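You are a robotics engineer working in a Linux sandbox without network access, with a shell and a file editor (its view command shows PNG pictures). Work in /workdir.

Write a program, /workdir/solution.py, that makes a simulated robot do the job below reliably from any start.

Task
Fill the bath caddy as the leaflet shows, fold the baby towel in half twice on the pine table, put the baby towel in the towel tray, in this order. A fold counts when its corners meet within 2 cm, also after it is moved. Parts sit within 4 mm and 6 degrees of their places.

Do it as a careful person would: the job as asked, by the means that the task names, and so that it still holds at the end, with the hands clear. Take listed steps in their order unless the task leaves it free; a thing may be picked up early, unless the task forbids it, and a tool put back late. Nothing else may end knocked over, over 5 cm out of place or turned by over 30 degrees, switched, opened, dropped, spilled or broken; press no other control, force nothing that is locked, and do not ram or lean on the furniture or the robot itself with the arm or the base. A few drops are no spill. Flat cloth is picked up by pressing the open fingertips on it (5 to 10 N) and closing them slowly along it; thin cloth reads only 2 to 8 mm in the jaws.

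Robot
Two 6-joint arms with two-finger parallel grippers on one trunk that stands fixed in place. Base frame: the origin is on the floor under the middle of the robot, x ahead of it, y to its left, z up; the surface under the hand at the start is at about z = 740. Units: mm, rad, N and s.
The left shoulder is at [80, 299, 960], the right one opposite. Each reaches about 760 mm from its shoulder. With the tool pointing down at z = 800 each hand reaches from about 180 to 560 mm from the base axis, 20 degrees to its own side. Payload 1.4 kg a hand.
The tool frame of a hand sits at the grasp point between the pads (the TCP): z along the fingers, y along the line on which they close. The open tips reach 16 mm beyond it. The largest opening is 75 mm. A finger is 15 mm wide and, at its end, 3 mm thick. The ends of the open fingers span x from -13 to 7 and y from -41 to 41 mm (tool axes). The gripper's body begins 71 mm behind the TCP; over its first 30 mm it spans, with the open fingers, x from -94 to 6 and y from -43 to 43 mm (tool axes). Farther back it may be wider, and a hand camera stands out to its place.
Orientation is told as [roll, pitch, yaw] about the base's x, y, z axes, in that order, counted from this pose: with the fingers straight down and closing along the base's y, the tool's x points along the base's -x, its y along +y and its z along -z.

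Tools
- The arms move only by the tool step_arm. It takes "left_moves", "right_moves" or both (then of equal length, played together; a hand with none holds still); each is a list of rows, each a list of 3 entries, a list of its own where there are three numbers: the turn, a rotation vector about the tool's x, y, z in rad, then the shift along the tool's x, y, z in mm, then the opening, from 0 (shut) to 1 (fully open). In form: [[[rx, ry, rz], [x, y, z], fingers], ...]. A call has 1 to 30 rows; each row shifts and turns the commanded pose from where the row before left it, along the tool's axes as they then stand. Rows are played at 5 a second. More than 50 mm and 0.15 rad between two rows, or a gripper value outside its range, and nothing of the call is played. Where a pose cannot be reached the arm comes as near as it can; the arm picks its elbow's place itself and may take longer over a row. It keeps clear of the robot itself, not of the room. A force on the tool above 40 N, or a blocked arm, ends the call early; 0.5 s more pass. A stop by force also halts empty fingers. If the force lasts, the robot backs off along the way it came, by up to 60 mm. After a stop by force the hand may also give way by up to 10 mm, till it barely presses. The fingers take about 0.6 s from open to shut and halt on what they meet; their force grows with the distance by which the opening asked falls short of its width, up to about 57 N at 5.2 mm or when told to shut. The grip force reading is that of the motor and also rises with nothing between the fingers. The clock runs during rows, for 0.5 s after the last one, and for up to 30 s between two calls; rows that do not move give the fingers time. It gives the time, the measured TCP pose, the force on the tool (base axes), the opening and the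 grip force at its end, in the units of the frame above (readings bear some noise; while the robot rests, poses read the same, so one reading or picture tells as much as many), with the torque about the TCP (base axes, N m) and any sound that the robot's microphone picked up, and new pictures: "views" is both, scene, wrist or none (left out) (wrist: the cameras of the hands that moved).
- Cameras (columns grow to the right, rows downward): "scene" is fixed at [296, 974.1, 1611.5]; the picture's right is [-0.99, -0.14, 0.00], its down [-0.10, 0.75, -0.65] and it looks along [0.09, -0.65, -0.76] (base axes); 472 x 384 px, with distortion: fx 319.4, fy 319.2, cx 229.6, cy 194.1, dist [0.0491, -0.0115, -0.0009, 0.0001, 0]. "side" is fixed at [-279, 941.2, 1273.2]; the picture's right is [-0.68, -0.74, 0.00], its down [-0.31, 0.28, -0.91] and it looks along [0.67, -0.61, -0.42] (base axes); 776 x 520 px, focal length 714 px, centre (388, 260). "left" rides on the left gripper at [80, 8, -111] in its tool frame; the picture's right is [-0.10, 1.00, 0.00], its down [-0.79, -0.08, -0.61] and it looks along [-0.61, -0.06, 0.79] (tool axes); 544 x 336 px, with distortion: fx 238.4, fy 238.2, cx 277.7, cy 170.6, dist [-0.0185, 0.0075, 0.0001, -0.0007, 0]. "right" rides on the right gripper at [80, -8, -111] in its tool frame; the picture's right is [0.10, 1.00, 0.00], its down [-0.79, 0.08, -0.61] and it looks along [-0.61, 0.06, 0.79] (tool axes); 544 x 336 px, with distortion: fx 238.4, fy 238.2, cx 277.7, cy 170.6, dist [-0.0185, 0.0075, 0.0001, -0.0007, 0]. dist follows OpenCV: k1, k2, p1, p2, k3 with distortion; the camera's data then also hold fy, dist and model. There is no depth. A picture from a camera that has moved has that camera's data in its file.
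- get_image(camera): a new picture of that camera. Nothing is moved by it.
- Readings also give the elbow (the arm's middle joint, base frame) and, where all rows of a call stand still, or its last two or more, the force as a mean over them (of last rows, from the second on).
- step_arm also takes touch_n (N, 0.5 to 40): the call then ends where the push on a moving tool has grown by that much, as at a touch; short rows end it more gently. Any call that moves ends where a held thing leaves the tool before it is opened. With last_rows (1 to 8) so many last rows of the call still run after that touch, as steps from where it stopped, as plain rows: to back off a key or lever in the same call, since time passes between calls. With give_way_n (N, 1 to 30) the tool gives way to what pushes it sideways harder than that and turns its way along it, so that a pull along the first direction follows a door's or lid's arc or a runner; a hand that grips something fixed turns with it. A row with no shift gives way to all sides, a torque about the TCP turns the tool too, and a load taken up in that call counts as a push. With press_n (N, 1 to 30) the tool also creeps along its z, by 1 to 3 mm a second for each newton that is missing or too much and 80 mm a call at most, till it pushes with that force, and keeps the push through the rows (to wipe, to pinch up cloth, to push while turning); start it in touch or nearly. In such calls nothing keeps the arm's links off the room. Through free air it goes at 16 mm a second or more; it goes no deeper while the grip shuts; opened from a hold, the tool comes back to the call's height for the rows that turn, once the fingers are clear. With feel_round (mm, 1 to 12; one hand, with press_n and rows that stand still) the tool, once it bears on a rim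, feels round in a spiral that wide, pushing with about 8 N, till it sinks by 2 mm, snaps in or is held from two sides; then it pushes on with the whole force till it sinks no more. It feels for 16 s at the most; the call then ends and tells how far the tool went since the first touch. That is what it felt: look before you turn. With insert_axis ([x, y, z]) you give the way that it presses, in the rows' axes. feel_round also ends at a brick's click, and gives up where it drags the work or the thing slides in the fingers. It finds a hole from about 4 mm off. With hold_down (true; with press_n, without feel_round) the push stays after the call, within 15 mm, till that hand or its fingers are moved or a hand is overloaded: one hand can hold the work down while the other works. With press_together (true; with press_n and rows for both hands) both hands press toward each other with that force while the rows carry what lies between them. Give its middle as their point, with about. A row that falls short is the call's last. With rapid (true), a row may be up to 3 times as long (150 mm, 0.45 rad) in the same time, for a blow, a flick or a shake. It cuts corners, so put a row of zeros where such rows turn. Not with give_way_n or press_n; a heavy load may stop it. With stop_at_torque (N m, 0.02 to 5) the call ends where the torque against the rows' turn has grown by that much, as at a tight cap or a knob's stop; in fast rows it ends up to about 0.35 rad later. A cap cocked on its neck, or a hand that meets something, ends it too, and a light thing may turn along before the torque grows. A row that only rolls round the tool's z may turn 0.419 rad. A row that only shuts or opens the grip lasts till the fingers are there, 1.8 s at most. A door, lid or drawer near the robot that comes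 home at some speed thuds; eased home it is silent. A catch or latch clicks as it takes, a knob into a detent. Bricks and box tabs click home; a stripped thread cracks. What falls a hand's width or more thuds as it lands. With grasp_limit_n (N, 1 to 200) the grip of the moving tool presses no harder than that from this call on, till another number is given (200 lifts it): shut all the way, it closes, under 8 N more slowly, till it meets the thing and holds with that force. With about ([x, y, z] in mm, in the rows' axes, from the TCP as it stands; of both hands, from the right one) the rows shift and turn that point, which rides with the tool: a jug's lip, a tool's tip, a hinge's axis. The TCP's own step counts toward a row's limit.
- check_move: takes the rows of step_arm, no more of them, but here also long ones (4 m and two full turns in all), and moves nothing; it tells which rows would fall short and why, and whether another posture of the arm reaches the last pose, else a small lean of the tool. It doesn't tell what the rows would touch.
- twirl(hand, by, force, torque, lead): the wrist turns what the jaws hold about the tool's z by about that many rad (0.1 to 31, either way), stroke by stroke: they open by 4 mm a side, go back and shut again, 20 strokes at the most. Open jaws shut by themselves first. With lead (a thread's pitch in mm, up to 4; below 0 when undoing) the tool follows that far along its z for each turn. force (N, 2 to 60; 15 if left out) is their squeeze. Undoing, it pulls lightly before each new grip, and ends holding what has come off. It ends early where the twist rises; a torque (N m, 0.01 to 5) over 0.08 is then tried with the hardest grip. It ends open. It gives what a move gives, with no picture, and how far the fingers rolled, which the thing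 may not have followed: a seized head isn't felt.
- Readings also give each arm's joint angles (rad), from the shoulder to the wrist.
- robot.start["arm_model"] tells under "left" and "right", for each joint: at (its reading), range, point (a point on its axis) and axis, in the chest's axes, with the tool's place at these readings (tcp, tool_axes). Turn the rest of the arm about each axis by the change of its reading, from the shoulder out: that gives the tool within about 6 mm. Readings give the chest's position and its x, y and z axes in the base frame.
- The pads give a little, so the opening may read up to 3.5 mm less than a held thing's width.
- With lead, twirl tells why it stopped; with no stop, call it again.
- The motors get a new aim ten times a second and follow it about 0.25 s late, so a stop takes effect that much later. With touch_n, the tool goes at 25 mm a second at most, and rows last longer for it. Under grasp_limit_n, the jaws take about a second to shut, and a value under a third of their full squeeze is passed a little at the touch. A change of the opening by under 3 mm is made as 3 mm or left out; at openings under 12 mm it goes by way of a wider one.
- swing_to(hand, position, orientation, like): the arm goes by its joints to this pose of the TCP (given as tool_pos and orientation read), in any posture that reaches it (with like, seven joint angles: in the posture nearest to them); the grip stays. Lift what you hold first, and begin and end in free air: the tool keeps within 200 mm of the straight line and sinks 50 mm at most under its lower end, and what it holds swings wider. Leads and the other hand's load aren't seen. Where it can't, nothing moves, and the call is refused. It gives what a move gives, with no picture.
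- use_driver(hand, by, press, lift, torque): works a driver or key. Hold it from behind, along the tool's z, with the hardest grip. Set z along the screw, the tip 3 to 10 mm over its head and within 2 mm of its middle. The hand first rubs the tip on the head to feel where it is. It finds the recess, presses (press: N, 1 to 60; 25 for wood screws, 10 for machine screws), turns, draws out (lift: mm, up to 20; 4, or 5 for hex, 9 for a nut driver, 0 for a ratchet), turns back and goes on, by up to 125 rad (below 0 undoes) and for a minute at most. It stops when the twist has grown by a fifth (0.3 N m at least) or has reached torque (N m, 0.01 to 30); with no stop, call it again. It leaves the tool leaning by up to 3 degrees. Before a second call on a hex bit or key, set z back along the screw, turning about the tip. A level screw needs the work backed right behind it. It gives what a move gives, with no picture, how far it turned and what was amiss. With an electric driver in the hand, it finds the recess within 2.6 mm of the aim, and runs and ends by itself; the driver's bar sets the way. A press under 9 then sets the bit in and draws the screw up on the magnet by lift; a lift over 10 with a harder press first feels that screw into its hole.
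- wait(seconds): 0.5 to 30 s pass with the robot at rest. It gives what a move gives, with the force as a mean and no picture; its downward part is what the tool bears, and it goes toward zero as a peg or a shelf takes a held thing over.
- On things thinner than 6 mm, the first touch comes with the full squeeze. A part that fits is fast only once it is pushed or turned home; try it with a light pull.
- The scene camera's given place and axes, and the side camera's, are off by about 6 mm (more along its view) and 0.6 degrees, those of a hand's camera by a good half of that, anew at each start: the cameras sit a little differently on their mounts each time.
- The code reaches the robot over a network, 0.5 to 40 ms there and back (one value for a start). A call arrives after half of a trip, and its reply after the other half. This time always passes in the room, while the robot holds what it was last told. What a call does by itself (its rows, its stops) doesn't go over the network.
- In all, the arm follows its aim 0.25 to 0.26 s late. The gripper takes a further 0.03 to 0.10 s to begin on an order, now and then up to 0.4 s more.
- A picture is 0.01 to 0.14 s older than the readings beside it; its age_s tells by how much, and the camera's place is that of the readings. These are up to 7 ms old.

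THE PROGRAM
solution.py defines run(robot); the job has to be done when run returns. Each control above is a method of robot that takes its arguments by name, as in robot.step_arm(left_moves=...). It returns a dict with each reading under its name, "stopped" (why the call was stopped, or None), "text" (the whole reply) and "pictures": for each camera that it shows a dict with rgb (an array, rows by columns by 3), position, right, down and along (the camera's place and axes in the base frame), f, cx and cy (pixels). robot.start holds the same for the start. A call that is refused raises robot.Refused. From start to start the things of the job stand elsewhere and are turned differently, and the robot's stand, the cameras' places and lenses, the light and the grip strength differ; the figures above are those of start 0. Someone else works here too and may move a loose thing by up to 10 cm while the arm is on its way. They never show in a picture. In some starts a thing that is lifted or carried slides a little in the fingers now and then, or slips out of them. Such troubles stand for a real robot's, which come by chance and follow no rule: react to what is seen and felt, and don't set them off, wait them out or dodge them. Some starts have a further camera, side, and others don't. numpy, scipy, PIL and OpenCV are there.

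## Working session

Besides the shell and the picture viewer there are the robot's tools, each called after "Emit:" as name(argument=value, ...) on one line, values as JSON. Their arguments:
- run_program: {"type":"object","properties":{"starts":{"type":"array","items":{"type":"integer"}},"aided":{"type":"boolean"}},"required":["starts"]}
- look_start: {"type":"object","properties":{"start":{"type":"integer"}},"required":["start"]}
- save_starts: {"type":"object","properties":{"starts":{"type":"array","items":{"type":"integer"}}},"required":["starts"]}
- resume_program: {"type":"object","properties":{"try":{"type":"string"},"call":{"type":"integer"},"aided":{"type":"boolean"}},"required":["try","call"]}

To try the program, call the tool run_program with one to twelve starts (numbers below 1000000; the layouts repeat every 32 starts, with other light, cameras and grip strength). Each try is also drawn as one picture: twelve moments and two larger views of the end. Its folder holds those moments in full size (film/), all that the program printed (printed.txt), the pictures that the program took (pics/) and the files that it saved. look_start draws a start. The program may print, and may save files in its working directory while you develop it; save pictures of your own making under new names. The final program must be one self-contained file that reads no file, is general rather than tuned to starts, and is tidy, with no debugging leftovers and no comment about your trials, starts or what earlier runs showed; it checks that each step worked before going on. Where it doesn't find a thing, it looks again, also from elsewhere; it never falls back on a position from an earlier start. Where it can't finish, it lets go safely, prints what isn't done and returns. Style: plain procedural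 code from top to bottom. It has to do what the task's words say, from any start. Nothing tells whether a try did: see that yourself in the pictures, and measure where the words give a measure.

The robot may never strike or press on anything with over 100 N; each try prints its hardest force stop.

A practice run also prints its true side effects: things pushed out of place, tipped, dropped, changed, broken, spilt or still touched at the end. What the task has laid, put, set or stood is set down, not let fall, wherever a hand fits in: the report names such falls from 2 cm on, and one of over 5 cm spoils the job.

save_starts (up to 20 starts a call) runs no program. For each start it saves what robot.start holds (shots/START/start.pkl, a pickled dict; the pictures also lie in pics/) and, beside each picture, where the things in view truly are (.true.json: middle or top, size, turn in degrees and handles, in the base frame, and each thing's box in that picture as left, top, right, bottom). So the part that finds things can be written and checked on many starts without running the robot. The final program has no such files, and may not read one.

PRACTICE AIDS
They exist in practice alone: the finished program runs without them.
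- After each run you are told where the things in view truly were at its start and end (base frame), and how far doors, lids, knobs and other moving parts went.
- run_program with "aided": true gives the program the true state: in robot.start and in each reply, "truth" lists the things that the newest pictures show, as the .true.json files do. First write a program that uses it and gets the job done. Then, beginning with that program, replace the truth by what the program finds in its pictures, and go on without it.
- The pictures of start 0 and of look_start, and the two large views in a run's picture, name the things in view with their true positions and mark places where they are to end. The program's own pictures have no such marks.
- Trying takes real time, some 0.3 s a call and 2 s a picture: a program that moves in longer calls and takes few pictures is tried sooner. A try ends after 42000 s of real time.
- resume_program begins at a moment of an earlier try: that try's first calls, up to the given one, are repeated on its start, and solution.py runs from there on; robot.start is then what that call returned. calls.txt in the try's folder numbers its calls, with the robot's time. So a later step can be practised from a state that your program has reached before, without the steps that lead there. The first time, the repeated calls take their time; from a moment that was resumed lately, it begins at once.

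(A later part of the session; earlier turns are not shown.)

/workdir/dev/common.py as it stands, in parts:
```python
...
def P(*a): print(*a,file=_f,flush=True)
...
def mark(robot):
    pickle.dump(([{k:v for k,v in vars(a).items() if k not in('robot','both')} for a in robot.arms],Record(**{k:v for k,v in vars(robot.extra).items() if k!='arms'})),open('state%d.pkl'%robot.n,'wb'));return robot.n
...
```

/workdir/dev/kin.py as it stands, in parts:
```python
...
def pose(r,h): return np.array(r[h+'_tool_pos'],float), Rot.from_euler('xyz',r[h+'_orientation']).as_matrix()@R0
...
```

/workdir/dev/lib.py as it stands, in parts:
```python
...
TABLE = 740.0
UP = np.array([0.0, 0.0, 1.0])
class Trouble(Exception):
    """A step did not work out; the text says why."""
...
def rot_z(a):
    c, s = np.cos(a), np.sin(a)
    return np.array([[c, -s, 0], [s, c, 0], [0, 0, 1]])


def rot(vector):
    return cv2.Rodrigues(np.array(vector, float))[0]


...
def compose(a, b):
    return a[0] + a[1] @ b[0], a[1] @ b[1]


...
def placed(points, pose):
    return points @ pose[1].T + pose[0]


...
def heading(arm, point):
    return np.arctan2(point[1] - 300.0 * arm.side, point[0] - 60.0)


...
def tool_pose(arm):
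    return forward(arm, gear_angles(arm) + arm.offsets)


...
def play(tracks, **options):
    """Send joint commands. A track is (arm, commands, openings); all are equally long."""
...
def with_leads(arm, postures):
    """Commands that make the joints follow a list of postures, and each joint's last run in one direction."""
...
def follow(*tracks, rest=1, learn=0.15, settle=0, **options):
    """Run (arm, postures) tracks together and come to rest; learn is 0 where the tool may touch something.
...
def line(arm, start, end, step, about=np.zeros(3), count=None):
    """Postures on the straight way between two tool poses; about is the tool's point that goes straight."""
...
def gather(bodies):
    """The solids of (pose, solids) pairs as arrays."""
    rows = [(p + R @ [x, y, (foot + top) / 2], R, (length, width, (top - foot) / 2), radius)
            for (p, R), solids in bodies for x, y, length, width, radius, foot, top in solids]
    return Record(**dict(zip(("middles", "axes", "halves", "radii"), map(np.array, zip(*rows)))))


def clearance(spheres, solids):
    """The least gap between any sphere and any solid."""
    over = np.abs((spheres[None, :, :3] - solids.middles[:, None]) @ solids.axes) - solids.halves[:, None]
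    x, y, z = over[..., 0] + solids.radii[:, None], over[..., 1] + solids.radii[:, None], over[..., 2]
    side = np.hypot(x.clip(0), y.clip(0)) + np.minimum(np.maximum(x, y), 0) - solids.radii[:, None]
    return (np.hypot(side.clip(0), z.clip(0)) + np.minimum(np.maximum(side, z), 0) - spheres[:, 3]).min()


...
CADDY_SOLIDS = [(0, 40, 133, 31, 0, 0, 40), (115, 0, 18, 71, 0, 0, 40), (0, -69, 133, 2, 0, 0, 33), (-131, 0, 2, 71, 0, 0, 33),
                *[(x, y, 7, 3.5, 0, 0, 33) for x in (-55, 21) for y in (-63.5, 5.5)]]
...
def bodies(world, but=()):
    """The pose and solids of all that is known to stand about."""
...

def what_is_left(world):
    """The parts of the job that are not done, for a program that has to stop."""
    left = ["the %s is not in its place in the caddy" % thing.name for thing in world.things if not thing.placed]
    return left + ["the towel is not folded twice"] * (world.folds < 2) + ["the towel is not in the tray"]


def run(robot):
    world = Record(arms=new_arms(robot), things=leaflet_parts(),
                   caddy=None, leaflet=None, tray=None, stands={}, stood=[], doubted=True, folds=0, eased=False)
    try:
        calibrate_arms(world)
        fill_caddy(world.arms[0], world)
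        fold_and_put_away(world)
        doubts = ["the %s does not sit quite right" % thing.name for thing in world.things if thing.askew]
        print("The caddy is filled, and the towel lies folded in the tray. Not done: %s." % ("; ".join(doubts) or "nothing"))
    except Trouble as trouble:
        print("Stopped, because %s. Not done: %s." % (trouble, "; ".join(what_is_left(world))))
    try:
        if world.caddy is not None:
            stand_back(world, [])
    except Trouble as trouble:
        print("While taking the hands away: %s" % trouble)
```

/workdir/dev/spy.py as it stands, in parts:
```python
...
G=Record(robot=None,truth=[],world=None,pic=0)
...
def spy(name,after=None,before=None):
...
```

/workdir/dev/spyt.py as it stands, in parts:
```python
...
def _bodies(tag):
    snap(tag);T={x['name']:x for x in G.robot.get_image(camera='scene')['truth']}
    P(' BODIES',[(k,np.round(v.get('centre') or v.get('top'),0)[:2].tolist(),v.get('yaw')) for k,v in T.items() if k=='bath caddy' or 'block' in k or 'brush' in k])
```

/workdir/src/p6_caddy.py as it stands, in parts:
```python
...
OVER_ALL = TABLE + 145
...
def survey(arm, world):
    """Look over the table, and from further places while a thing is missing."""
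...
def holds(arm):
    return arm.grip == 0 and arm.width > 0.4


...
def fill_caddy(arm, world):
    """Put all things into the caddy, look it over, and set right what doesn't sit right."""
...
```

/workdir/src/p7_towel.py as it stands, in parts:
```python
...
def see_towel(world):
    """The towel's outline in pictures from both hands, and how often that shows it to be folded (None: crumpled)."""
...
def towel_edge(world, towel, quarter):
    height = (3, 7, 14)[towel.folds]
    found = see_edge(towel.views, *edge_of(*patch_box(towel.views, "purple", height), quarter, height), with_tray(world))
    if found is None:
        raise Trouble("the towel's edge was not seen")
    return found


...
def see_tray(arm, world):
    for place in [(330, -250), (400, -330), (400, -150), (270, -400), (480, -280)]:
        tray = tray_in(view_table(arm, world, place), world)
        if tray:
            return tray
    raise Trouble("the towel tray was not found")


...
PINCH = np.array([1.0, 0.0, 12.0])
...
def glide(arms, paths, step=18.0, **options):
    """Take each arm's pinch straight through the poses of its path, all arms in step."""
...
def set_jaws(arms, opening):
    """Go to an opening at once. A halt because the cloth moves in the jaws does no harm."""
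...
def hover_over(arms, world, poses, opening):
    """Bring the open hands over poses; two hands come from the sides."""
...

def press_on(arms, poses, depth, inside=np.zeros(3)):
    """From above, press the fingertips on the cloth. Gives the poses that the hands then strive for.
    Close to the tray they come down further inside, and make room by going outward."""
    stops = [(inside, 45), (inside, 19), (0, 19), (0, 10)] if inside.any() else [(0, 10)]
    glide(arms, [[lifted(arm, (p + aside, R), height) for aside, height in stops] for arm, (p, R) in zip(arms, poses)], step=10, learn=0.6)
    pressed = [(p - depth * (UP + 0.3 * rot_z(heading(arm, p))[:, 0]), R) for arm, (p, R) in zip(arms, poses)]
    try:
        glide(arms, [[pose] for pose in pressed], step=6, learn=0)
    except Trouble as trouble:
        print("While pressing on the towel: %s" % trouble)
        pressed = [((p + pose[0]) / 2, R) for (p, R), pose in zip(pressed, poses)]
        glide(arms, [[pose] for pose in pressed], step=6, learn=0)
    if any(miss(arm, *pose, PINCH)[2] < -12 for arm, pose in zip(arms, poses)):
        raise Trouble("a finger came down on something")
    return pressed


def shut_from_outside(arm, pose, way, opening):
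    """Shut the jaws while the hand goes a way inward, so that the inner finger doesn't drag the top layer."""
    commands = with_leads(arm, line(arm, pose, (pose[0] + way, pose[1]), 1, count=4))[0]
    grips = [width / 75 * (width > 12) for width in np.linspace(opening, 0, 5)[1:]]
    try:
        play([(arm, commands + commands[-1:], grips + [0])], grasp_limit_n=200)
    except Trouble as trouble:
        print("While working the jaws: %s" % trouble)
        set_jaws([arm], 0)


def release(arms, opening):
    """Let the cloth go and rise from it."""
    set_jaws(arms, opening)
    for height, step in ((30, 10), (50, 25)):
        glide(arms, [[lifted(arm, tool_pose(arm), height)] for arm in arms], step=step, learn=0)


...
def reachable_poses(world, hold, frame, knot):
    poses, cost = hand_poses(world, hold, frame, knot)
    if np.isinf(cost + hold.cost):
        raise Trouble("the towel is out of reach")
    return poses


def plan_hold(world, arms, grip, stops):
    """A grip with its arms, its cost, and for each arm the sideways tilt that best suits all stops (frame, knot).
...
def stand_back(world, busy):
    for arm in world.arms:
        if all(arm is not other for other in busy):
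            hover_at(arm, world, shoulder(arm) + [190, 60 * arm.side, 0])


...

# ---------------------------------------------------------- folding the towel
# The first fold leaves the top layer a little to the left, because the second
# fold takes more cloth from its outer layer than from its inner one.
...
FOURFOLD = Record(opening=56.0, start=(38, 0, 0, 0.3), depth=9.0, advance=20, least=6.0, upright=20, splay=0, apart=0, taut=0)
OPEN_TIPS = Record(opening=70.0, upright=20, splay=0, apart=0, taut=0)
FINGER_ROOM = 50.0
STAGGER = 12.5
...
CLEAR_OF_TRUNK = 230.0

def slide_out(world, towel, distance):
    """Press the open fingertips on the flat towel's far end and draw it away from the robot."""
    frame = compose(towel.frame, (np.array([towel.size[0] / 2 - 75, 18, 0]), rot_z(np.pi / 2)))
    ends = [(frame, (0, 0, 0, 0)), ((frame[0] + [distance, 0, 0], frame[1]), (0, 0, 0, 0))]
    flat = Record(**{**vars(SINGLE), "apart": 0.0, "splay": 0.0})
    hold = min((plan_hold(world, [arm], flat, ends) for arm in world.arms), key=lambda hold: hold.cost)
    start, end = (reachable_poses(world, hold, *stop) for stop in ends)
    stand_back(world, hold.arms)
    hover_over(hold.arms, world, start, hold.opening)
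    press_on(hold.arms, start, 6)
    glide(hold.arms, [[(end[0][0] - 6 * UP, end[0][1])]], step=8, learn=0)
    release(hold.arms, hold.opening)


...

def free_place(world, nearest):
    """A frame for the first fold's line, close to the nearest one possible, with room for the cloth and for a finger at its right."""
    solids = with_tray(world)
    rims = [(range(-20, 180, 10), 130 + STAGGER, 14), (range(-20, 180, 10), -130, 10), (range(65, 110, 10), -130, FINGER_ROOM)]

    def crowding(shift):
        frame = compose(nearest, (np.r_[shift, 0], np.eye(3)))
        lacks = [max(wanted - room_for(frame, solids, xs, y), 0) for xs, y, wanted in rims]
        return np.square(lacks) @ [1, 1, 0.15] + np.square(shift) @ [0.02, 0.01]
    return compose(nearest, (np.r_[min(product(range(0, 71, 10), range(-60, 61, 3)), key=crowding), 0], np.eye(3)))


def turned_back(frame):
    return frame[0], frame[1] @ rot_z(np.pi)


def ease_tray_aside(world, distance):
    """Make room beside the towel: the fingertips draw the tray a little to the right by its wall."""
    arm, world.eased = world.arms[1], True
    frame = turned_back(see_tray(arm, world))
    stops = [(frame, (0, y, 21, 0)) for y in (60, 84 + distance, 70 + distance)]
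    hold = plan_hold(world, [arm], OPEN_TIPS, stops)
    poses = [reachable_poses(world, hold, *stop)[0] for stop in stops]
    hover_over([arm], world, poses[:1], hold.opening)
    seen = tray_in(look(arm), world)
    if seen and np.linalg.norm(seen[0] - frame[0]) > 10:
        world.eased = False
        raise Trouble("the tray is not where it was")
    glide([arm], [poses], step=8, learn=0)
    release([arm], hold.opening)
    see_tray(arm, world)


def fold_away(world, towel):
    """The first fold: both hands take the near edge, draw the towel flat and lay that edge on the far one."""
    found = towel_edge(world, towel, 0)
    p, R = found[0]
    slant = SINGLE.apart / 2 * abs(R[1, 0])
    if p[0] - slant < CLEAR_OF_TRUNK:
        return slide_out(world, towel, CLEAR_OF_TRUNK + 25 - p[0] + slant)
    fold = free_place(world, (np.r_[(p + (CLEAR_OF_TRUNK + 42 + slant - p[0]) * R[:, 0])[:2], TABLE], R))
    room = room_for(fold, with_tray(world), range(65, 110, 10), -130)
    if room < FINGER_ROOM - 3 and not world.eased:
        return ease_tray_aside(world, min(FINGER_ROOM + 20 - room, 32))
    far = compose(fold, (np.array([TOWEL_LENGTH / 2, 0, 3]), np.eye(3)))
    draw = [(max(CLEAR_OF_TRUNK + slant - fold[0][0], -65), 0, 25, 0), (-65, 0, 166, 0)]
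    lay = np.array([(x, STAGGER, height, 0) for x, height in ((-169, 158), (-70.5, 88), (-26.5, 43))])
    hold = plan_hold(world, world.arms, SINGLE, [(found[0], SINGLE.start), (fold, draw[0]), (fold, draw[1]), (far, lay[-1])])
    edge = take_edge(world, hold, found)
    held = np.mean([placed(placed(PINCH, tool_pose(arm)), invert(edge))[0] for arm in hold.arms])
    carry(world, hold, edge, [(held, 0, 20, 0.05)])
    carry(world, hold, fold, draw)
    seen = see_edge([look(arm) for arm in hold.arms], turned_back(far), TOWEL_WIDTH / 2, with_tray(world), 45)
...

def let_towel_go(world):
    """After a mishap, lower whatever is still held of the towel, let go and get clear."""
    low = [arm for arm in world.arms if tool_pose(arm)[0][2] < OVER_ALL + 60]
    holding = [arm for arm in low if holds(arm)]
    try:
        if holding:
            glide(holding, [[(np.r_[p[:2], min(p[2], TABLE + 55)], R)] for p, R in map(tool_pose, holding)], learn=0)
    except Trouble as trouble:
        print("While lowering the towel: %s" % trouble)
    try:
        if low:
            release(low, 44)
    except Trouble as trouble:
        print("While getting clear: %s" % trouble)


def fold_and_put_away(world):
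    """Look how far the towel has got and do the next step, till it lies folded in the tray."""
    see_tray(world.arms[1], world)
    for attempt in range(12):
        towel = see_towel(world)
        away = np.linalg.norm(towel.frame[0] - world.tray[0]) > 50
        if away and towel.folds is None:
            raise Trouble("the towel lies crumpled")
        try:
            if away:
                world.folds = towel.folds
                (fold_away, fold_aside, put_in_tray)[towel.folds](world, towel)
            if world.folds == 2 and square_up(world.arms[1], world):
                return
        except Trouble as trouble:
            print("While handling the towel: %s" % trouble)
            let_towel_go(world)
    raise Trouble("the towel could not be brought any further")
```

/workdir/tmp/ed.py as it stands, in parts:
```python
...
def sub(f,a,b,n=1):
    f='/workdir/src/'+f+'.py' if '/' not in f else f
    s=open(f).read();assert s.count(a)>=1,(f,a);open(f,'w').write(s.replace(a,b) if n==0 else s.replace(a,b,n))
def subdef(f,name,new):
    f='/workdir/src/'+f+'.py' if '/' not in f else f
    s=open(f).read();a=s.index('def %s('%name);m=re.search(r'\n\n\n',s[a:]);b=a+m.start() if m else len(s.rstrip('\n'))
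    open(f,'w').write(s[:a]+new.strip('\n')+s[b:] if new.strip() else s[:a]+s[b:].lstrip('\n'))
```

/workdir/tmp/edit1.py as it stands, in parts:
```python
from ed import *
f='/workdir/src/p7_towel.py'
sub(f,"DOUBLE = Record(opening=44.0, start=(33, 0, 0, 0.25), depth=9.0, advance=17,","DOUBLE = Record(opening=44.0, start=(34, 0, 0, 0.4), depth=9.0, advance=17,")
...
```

```bash
cd /workdir && cp -r src src_129 && cd tmp && cat > e1.py <<'E'
from ed import *
subdef('p7_towel','shut_from_outside','''def shut_from_outside(arm, pose, way, opening, rows=4):
    """Shut the jaws while the hand goes a way inward, so that the inner finger doesn't drag the cloth under it."""
    commands = with_leads(arm, line(arm, pose, (pose[0] + way, pose[1]), 1, count=rows))[0]
    grips = [width / 75 * (width > 12) for width in np.linspace(opening, 0, rows + 1)[1:]]
    try:
        play([(arm, commands + commands[-1:], grips + [0])], grasp_limit_n=200)
    except Trouble as trouble:
        print("While working the jaws: %s" % trouble)
        set_jaws([arm], 0)
''')
sub('p7_towel','''def press_on(arms,''','''def pressing(arm, pose, depth):
    """The pose that a hand strives for to press straight down."""
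    return pose[0] - depth * (UP + 0.3 * rot_z(heading(arm, pose[0]))[:, 0]), pose[1]


def press_on(arms,''')
sub('p7_towel','''[(p - depth * (UP + 0.3 * rot_z(heading(arm, p))[:, 0]), R) for arm, (p, R) in zip(arms, poses)]''','''[pressing(arm, pose, depth) for arm, pose in zip(arms, poses)]''')
s=open('../src/p7_towel.py').read()
a=s.index('def slide_out');b=s.index('def free_place');s=s[:a]+s[b:]
a=s.index('def turned_back');b=s.index('def ease_tray_aside');s=s[:a]+s[b:]
s=s.replace('''        return slide_out(world, towel, CLEAR_OF_TRUNK + 25 - p[0] + slant)
''','''        return slide(world, towel, (towel.size[0] / 2 - 75, 18), np.array([CLEAR_OF_TRUNK + 25 - p[0] + slant, 0, 0]), 6)
''')
s=s.replace('''# ---------------------------------------------------------- folding the towel
''','''def turned_back(frame):
    return frame[0], frame[1] @ rot_z(np.pi)


def room_for(frame, solids, xs, y):
    """The least gap between the solids and a line on the table, along a frame's x."""
    return clearance(np.c_[placed(np.array([[x, y, 5] for x in xs], float), frame), np.zeros(len(xs))], solids)


def fingertips(opening, upright=12):
    return Record(opening=opening, upright=upright, splay=0, apart=0, taut=0)


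def slide(world, towel, spot, way, depth):
    """Press the open fingertips on a spot of the flat towel and draw it along a way."""
    p, R = compose(towel.frame, (np.r_[spot, 0], rot_z(np.pi / 2)))
    ends = [((at, R), (0, 0, 0, 0)) for at in (p, p + way)]
    hold = min((plan_hold(world, [arm], fingertips(36), ends) for arm in world.arms), key=lambda hold: hold.cost)
    start, end = (reachable_poses(world, hold, *stop) for stop in ends)
    stand_back(world, hold.arms)
    hover_over(hold.arms, world, start, hold.opening)
    press_on(hold.arms, start, depth)
    glide(hold.arms, [[(end[0][0] - depth * UP, end[0][1])]], step=8, learn=0)
    release(hold.arms, hold.opening)


def let_towel_go(world):
    """After a mishap, lower whatever is still held of the towel, let go and get clear."""
    low = [arm for arm in world.arms if tool_pose(arm)[0][2] < OVER_ALL + 60]
    holding = [arm for arm in low if holds(arm)]
    try:
        if holding:
            glide(holding, [[(np.r_[p[:2], min(p[2], TABLE + 55)], R)] for p, R in map(tool_pose, holding)], learn=0)
    except Trouble as trouble:
        print("While lowering the towel: %s" % trouble)
    try:
        if low:
            release(low, 44)
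    except Trouble as trouble:
        print("While getting clear: %s" % trouble)


# ---------------------------------------------------------- freeing the towel
# A hem that is caught at the foot of the caddy or of a block would drag it along. It is pinched
# up there and levered out over that thing's top edge, which also holds the thing in its place.

def caught_at(world, towel, solids, least_gap):
    """Where the left hem runs into a solid, as a frame with x into that solid; None if it is clear of them."""
    edge, half = towel_edge(world, towel, 3)
    ys = np.arange(10 - half, half - 10, 4)
    gaps = np.array([room_for(edge, solids, [0], y) for y in ys])
    if gaps.min() > least_gap:
        return None
    y = ys[gaps.argmin()] + 9 * np.sign(ys[gaps < gaps.min() + 8].mean() - ys[gaps.argmin()])
    return turned_back(compose(edge, (np.array([-np.interp(y, ys, gaps), y, 0]), np.eye(3))))


def lever_out(arm, world, wall, opening):
    """Pinch up the cloth at the foot of a wall, and tilt the hand over that wall while bearing down on it."""
    knots = [(-12, 0, 0, 0.08)] + [(-14, 0, 1, -tilt) for tilt in (0.2, 0.4, 0.55, 0.7)]
    poses = reachable_poses(world, plan_hold(world, [arm], fingertips(opening, 20), [(wall, knot) for knot in knots]), wall, knots[0])
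    inward, along = wall[1][:, 0], wall[1][:, 1]
    stand_back(world, [arm])
    hover_over([arm], world, poses, opening)
    pressed = press_on([arm], poses, 12, -8 * inward)[0]
    shut_from_outside(arm, pressed, 0.35 * opening * inward - 3 * UP, opening, 12)
    if arm.width < 1.5:
        raise Trouble("the cloth was not pinched up")
    pinch = placed(PINCH, tool_pose(arm))
    axes = [rot(tilt * along) @ pressed[1] for tilt in (0, 0.18, 0.38, 0.53, 0.68, 0.78)]
    steps = [pressing(arm, (pinch - R @ PINCH, R), depth) for R, depth in zip(axes, (14, 24, 45, 58, 60, 60))]
    for start, end in zip(steps, steps[1:]):
        follow((arm, line(arm, start, end, 10, PINCH)), learn=0)
        if (pinch - placed(PINCH, tool_pose(arm))) @ inward > 15:
            break
    glide([arm], [[(pinch - 10 * inward - R @ PINCH, R) for R in (start[1], axes[0])]], step=10, learn=0)
    release([arm], 30)


def free_hem(world, crowd):
    """See to it that the flat towel is not caught at any of some bodies."""
    least_gap = 2.8
    for opening in (56, 62, 52, 68, 58, 64, None):
        towel = see_towel(world)
        try:
            wall = caught_at(world, towel, gather(crowd), least_gap) if towel.folds in (0, None) else None
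            if wall is None:
                return
            if opening:
                least_gap = 7.0
                lever_out(world.arms[0], world, wall, opening)
                slide(world, towel, (25, -70), -75 * towel.frame[1][:, 1], 9)
        except Trouble as trouble:
            print("While freeing the towel: %s" % trouble)
            let_towel_go(world)
    raise Trouble("the towel's hem is caught")


# ---------------------------------------------------------- folding the towel
''')
a=s.rindex('def let_towel_go');b=s.index('def fold_and_put_away');s=s[:a]+s[b:]
s=s.replace('OPEN_TIPS = Record(opening=70.0, upright=20, splay=0, apart=0, taut=0)\n','').replace('OPEN_TIPS','fingertips(70, 20)')
s=s.replace("height = (3, 7, 14)[towel.folds]","height = (3, 7, 14)[towel.folds or 0]")
s=s.replace("wall = caught_at(world, towel, gather(crowd), least_gap) if towel.folds in (0, None) else None","wall = caught_at(world, towel, gather(crowd), least_gap)")
s=s.replace('''    see_tray(world.arms[1], world)
    for attempt in range(12):''','''    see_tray(world.arms[1], world)
    free_hem(world, world.stands.values())
    for attempt in range(12):''').replace("world.tray[0]) > 50","world.tray[0]) > 70")
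open('../src/p7_towel.py','w').write(s)
sub('p8_run','''        fill_caddy(world.arms[0], world)
''','''        look_round(world)
        fill_caddy(world.arms[0], world)
''')
sub('p8_run','''def what_is_left''','''def look_round(world):
    """Find all things. The towel can be freed from the caddy only while that is empty."""
    left, right = world.arms
    survey(left, world)
    see_tray(right, world)
    free_hem(world, [(world.caddy, CADDY_SOLIDS)])
    stand_back(world, [left])


def what_is_left''')
E
python3 e1.py; cd ..; sed -n '/^def fill_in/,/^def fill_caddy/p;/^def recover/,/^def fill_in/p;/^def travel/,/^def see_caddy/p;/^def locate_caddy/,/^def survey/p' src/p6_caddy.py; cat dev/tail_all.py; cat dev/tail_t.py
```

```text
def travel(arm, world, pose, thing=None, held=None):
    """Go over to above a tool pose. Gives the postures that lead down to it."""
    goal = motors_for(arm, *pose)
    if slack(goal) < 0:
        raise Trouble("a pose is out of reach")
    up, over, down = route(arm, obstacles(world, [thing]), carried_spheres(arm, thing, held), goal, TABLE + 60 if thing else OVER_ALL)
    follow((arm, up + over), rest=2, learn=0.15)
    return down


def levelled(pose):
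    return pose[0], rot_z(yaw_of(pose[1]))


def note_pose(world, thing, pose):
    thing.pose = pose
    world.stood.append(pose[0])
    if thing.stand and is_upright(pose) and not in_caddy(world, pose[0]):
        world.stands[thing.name] = (levelled(pose), [thing.stand])


def refit(views, world, thing):
    """Fit a resting thing anew: as it was, where its colours are, and turned. Gives the share of its
    outline that the pictures bear out; inf if too little of it is in sight."""
    p, R = thing.pose
    if is_upright(thing.pose):
        p, R = levelled((np.r_[p[:2], TABLE + (FLOOR if in_caddy(world, p) else thing.foot)], R))
    screens = obstacles(world, [thing])
    fit = fit_resting(views, thing, (p, R), 10, screens, 2)
    spots = np.r_[fit.pose[0][:2], p[2]] + grid(np.zeros(3), 27, 27, 3) @ rot_z(yaw_of(fit.pose[1])).T
    scores, guesses = probe_scores(views, colour_probes(thing), spots, fit.pose[1]), []
    if scores.max() > scores[len(scores) // 2] + 0.04:
        guesses.append((spots[scores.argmax()], R))
    if thing.alike < YAWS and not thing.socket and fit.share < 0.8 and fit.count >= 25:
        guesses += [(spots[scores.argmax()], rot_z(k * np.pi / 4) @ R) for k in range(1, 8 // thing.alike)]
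    other = max((fit_resting(views, thing, guess, 10, screens, 2) for guess in guesses), key=lambda other: other.support, default=fit)
    fit = other if other.share > fit.share + 0.05 and other.support > fit.support + 3 else fit
    if fit.count >= 25 and fit.share > 0.45 and np.linalg.norm(fit.pose[0] - p) < 42:
        note_pose(world, thing, fit.pose)
    return fit.share if fit.count >= 45 or fit.share > 0.45 else np.inf


def see_caddy(view, world, caddy, spread, screens):
def locate_caddy(views, world):
    """Find the caddy anew if it has been moved."""
    def best_fit(poses):
        screens = [contents(world, [], compose(pose, invert(world.caddy))) for pose in poses]
        return max((fit_caddy(view, pose, [8, 8, 4, 8, 8, 50], (16, 10, 6, 4, 2, 2), screen) for view in views for pose, screen in zip(poses, screens)),
                   key=lambda fit: fit[1] * fit[2])

    fit = best_fit([world.caddy])
    if fit[1] < 0.55 or fit[2] < 70:
        top = [[x, y, 40] for x in range(-128, 129, 16) for y in (13, 67)] + [[x, y, 40] for x in (103, 129) for y in range(-66, 10, 12)]
        wood = [[x, y, 0] for x in range(-128, 129, 16) for y in (-85, 85)] + [[x, y, 0] for x in (-147, 147) for y in range(-64, 65, 16)]
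        probes, spots = [(np.array(top, float), "white"), (np.array(wood, float), "pine")], grid(world.caddy[0], 132, 132, 6)
        scores = [(probe_scores(views, probes, spots, turn), turn) for turn in (world.caddy[1] @ rot_z(yaw) for yaw in np.radians(np.arange(-45, 46, 3)))]
        fit = best_fit([(spots[score.argmax()], turn) for score, turn in sorted(scores, key=lambda item: -item[0].max())[:5]])
    if fit[1] > 0.55 and fit[2] > 70:
        move_caddy(world, fit[0])


def locate(views, world, tipped):
    """Find in the pictures whichever things are not where they were known to be."""
    locate_caddy(views, world)
    for thing in world.things:
        if thing.pose is not None and not thing.placed and refit(views, world, thing) < 0.3:
            thing.pose = None
    for thing in sorted((thing for thing in world.things if thing.pose is None), key=lambda thing: (thing.foot, -thing.solids[0][6])):
        beside = [p + 55 * rot_z(turn)[:, 0] for (p, _), _ in world.stands.values() for turn in np.arange(8) * np.pi / 4]
        fits = [search_thing(views, thing, np.eye(3), bodies(world), beside if thing.stand else [])]
        fits += [search_thing(views, thing, tip, bodies(world), []) for tip in thing.fallen if tipped]
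        if any(fits):
            note_pose(world, thing, max(filter(None, fits), key=lambda fit: fit.support).pose)


def survey(arm, world):
def recover(arm, world):
    """Lower whatever is still held till it rests, let go and get clear."""
    p, R = tool_pose(arm)
    try:
        if holds(arm):
            sink(arm, p, R, np.zeros(3), min(p[2] - TABLE - 15, 90))
    except Trouble as trouble:
        print("While letting go: %s" % trouble)
    try:
        set_fingers(arm, min(arm.width + 6, 75), rows=2)
        back_out(arm, 40)
    except Trouble as trouble:
        print("While getting clear: %s" % trouble)
    world.doubted = True


def fill_in(arm, world, thing):
def fill_in(arm, world, thing):
    """Bring one thing to its place in the caddy. One that is nearly there and can't be set better is left as it lies."""
    for attempt in range(8):
        if thing.pose is None or world.doubted:
            survey(arm, world)
        if thing.pose is None:
            raise Trouble("the " + thing.name + " was not found")
        moved, plan = next_move(arm, world, thing)
        if np.isinf(plan.cost):
            break
        try:
            if transfer(arm, world, moved, plan) and plan.final:
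                thing.placed = is_in_place(arm, world, thing, min(0.68 + 0.04 * attempt, 0.85))
        except Trouble as trouble:
            print("While moving the %s: %s" % (moved.name, trouble))
            moved.spurned.append(plan.grasp.key)
            recover(arm, world)
        if thing.placed:
            return
    if not is_near_place(world, thing):
        raise Trouble("the " + thing.name + " could not be brought to its place")
    thing.placed = thing.askew = True


def fill_caddy(arm, world):

def _begin(world): G.robot.arms=world.arms;G.robot.extra=world
spy('calibrate_arms',None,_begin)
def _filled(*a):
    G.truth=G.robot.get_image(camera='scene').get('truth',[])
    for t in G.robot.extra.things: P('END',t.name,t.placed,in_caddy_true(t))
spy('fill_caddy',_filled)
_run=run
def run(robot):
    robot=G.robot=Counted(robot);robot.cap=1800
    try: _run(robot)
    except Exception: P(traceback.format_exc()[-600:])
    except Cap: P('Error: CAP')
    robot.cap=1e9;P('OVER',robot.n)

def run(robot):
    robot=Counted(robot);G.robot=robot;L,Rt,cad=setup(robot);robot.arms=[L,Rt];robot.cap=450
    world=robot.extra=true_world(robot,cad);world.arms=[L,Rt];world.folds=0;world.eased=False
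    try: fold_and_put_away(world)
    except Exception: P(traceback.format_exc()[-400:])
    except Cap: P('Error: CAP')
```

```bash
cd /workdir/tmp && cat > e1.py <<'E'
from ed import *
subdef('p7_towel','free_hem','''def free_hem(world, crowd):
    """See to it that the flat towel is not caught at any of some bodies."""
    wall = None
    for opening in (56, 62, 52, 68, 58, 64, None):
        try:
            towel = see_towel(world)
            wall = caught_at(world, towel, gather(crowd), 7 if wall else 2.8)
            if wall and opening:
                lever_out(world.arms[0], world, wall, opening)
                slide(world, towel, (25, -70), -75 * towel.frame[1][:, 1], 9)
        except Trouble as trouble:
            print("While freeing the towel: %s" % trouble)
            let_towel_go(world)
        if wall is None:
            return
    raise Trouble("the towel's hem is caught")
''')
E
python3 e1.py; cd ..; grep -n "folding the towel" -B6 src/p7_towel.py | head -12; cat >> dev/spyt.py <<'E'
spy('caught_at',lambda r,w,t,s,g:P('CAUGHT',G.robot.n,r and r[0][:2]))
def _lev(r,arm,*a): _bodies('levered');P(' LEVER',G.lev)
spy('lever_out',_lev,lambda *a:(setattr(G,'lev',[]),P('LEVER',mark(G.robot))))
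_f2=follow
def follow(*t,**k):
    r=_f2(*t,**k)
    if sys._getframe(1).f_code.co_name=='lever_out':
        l=sys._getframe(1).f_locals;G.lev.append((t[0][0].width,placed(PINCH,tool_pose(t[0][0]))-l['pinch'],r['left_force'][2],r['left_ft_torque'][0]))
    return r
spy('slide',lambda r,*a:_bodies('slid'))
E
grep -n "_getframe" dev/spy.py | head; dev/build.sh dev/common.py dev/spy.py dev/spyt.py dev/tail_all.py
```

```text
405-            let_towel_go(world)
406-        if wall is None:
407-            return
408-    raise Trouble("the towel's hem is caught")
409-
410-
411:# ---------------------------------------------------------- folding the towel
built; undefined: ['RESUME']
```

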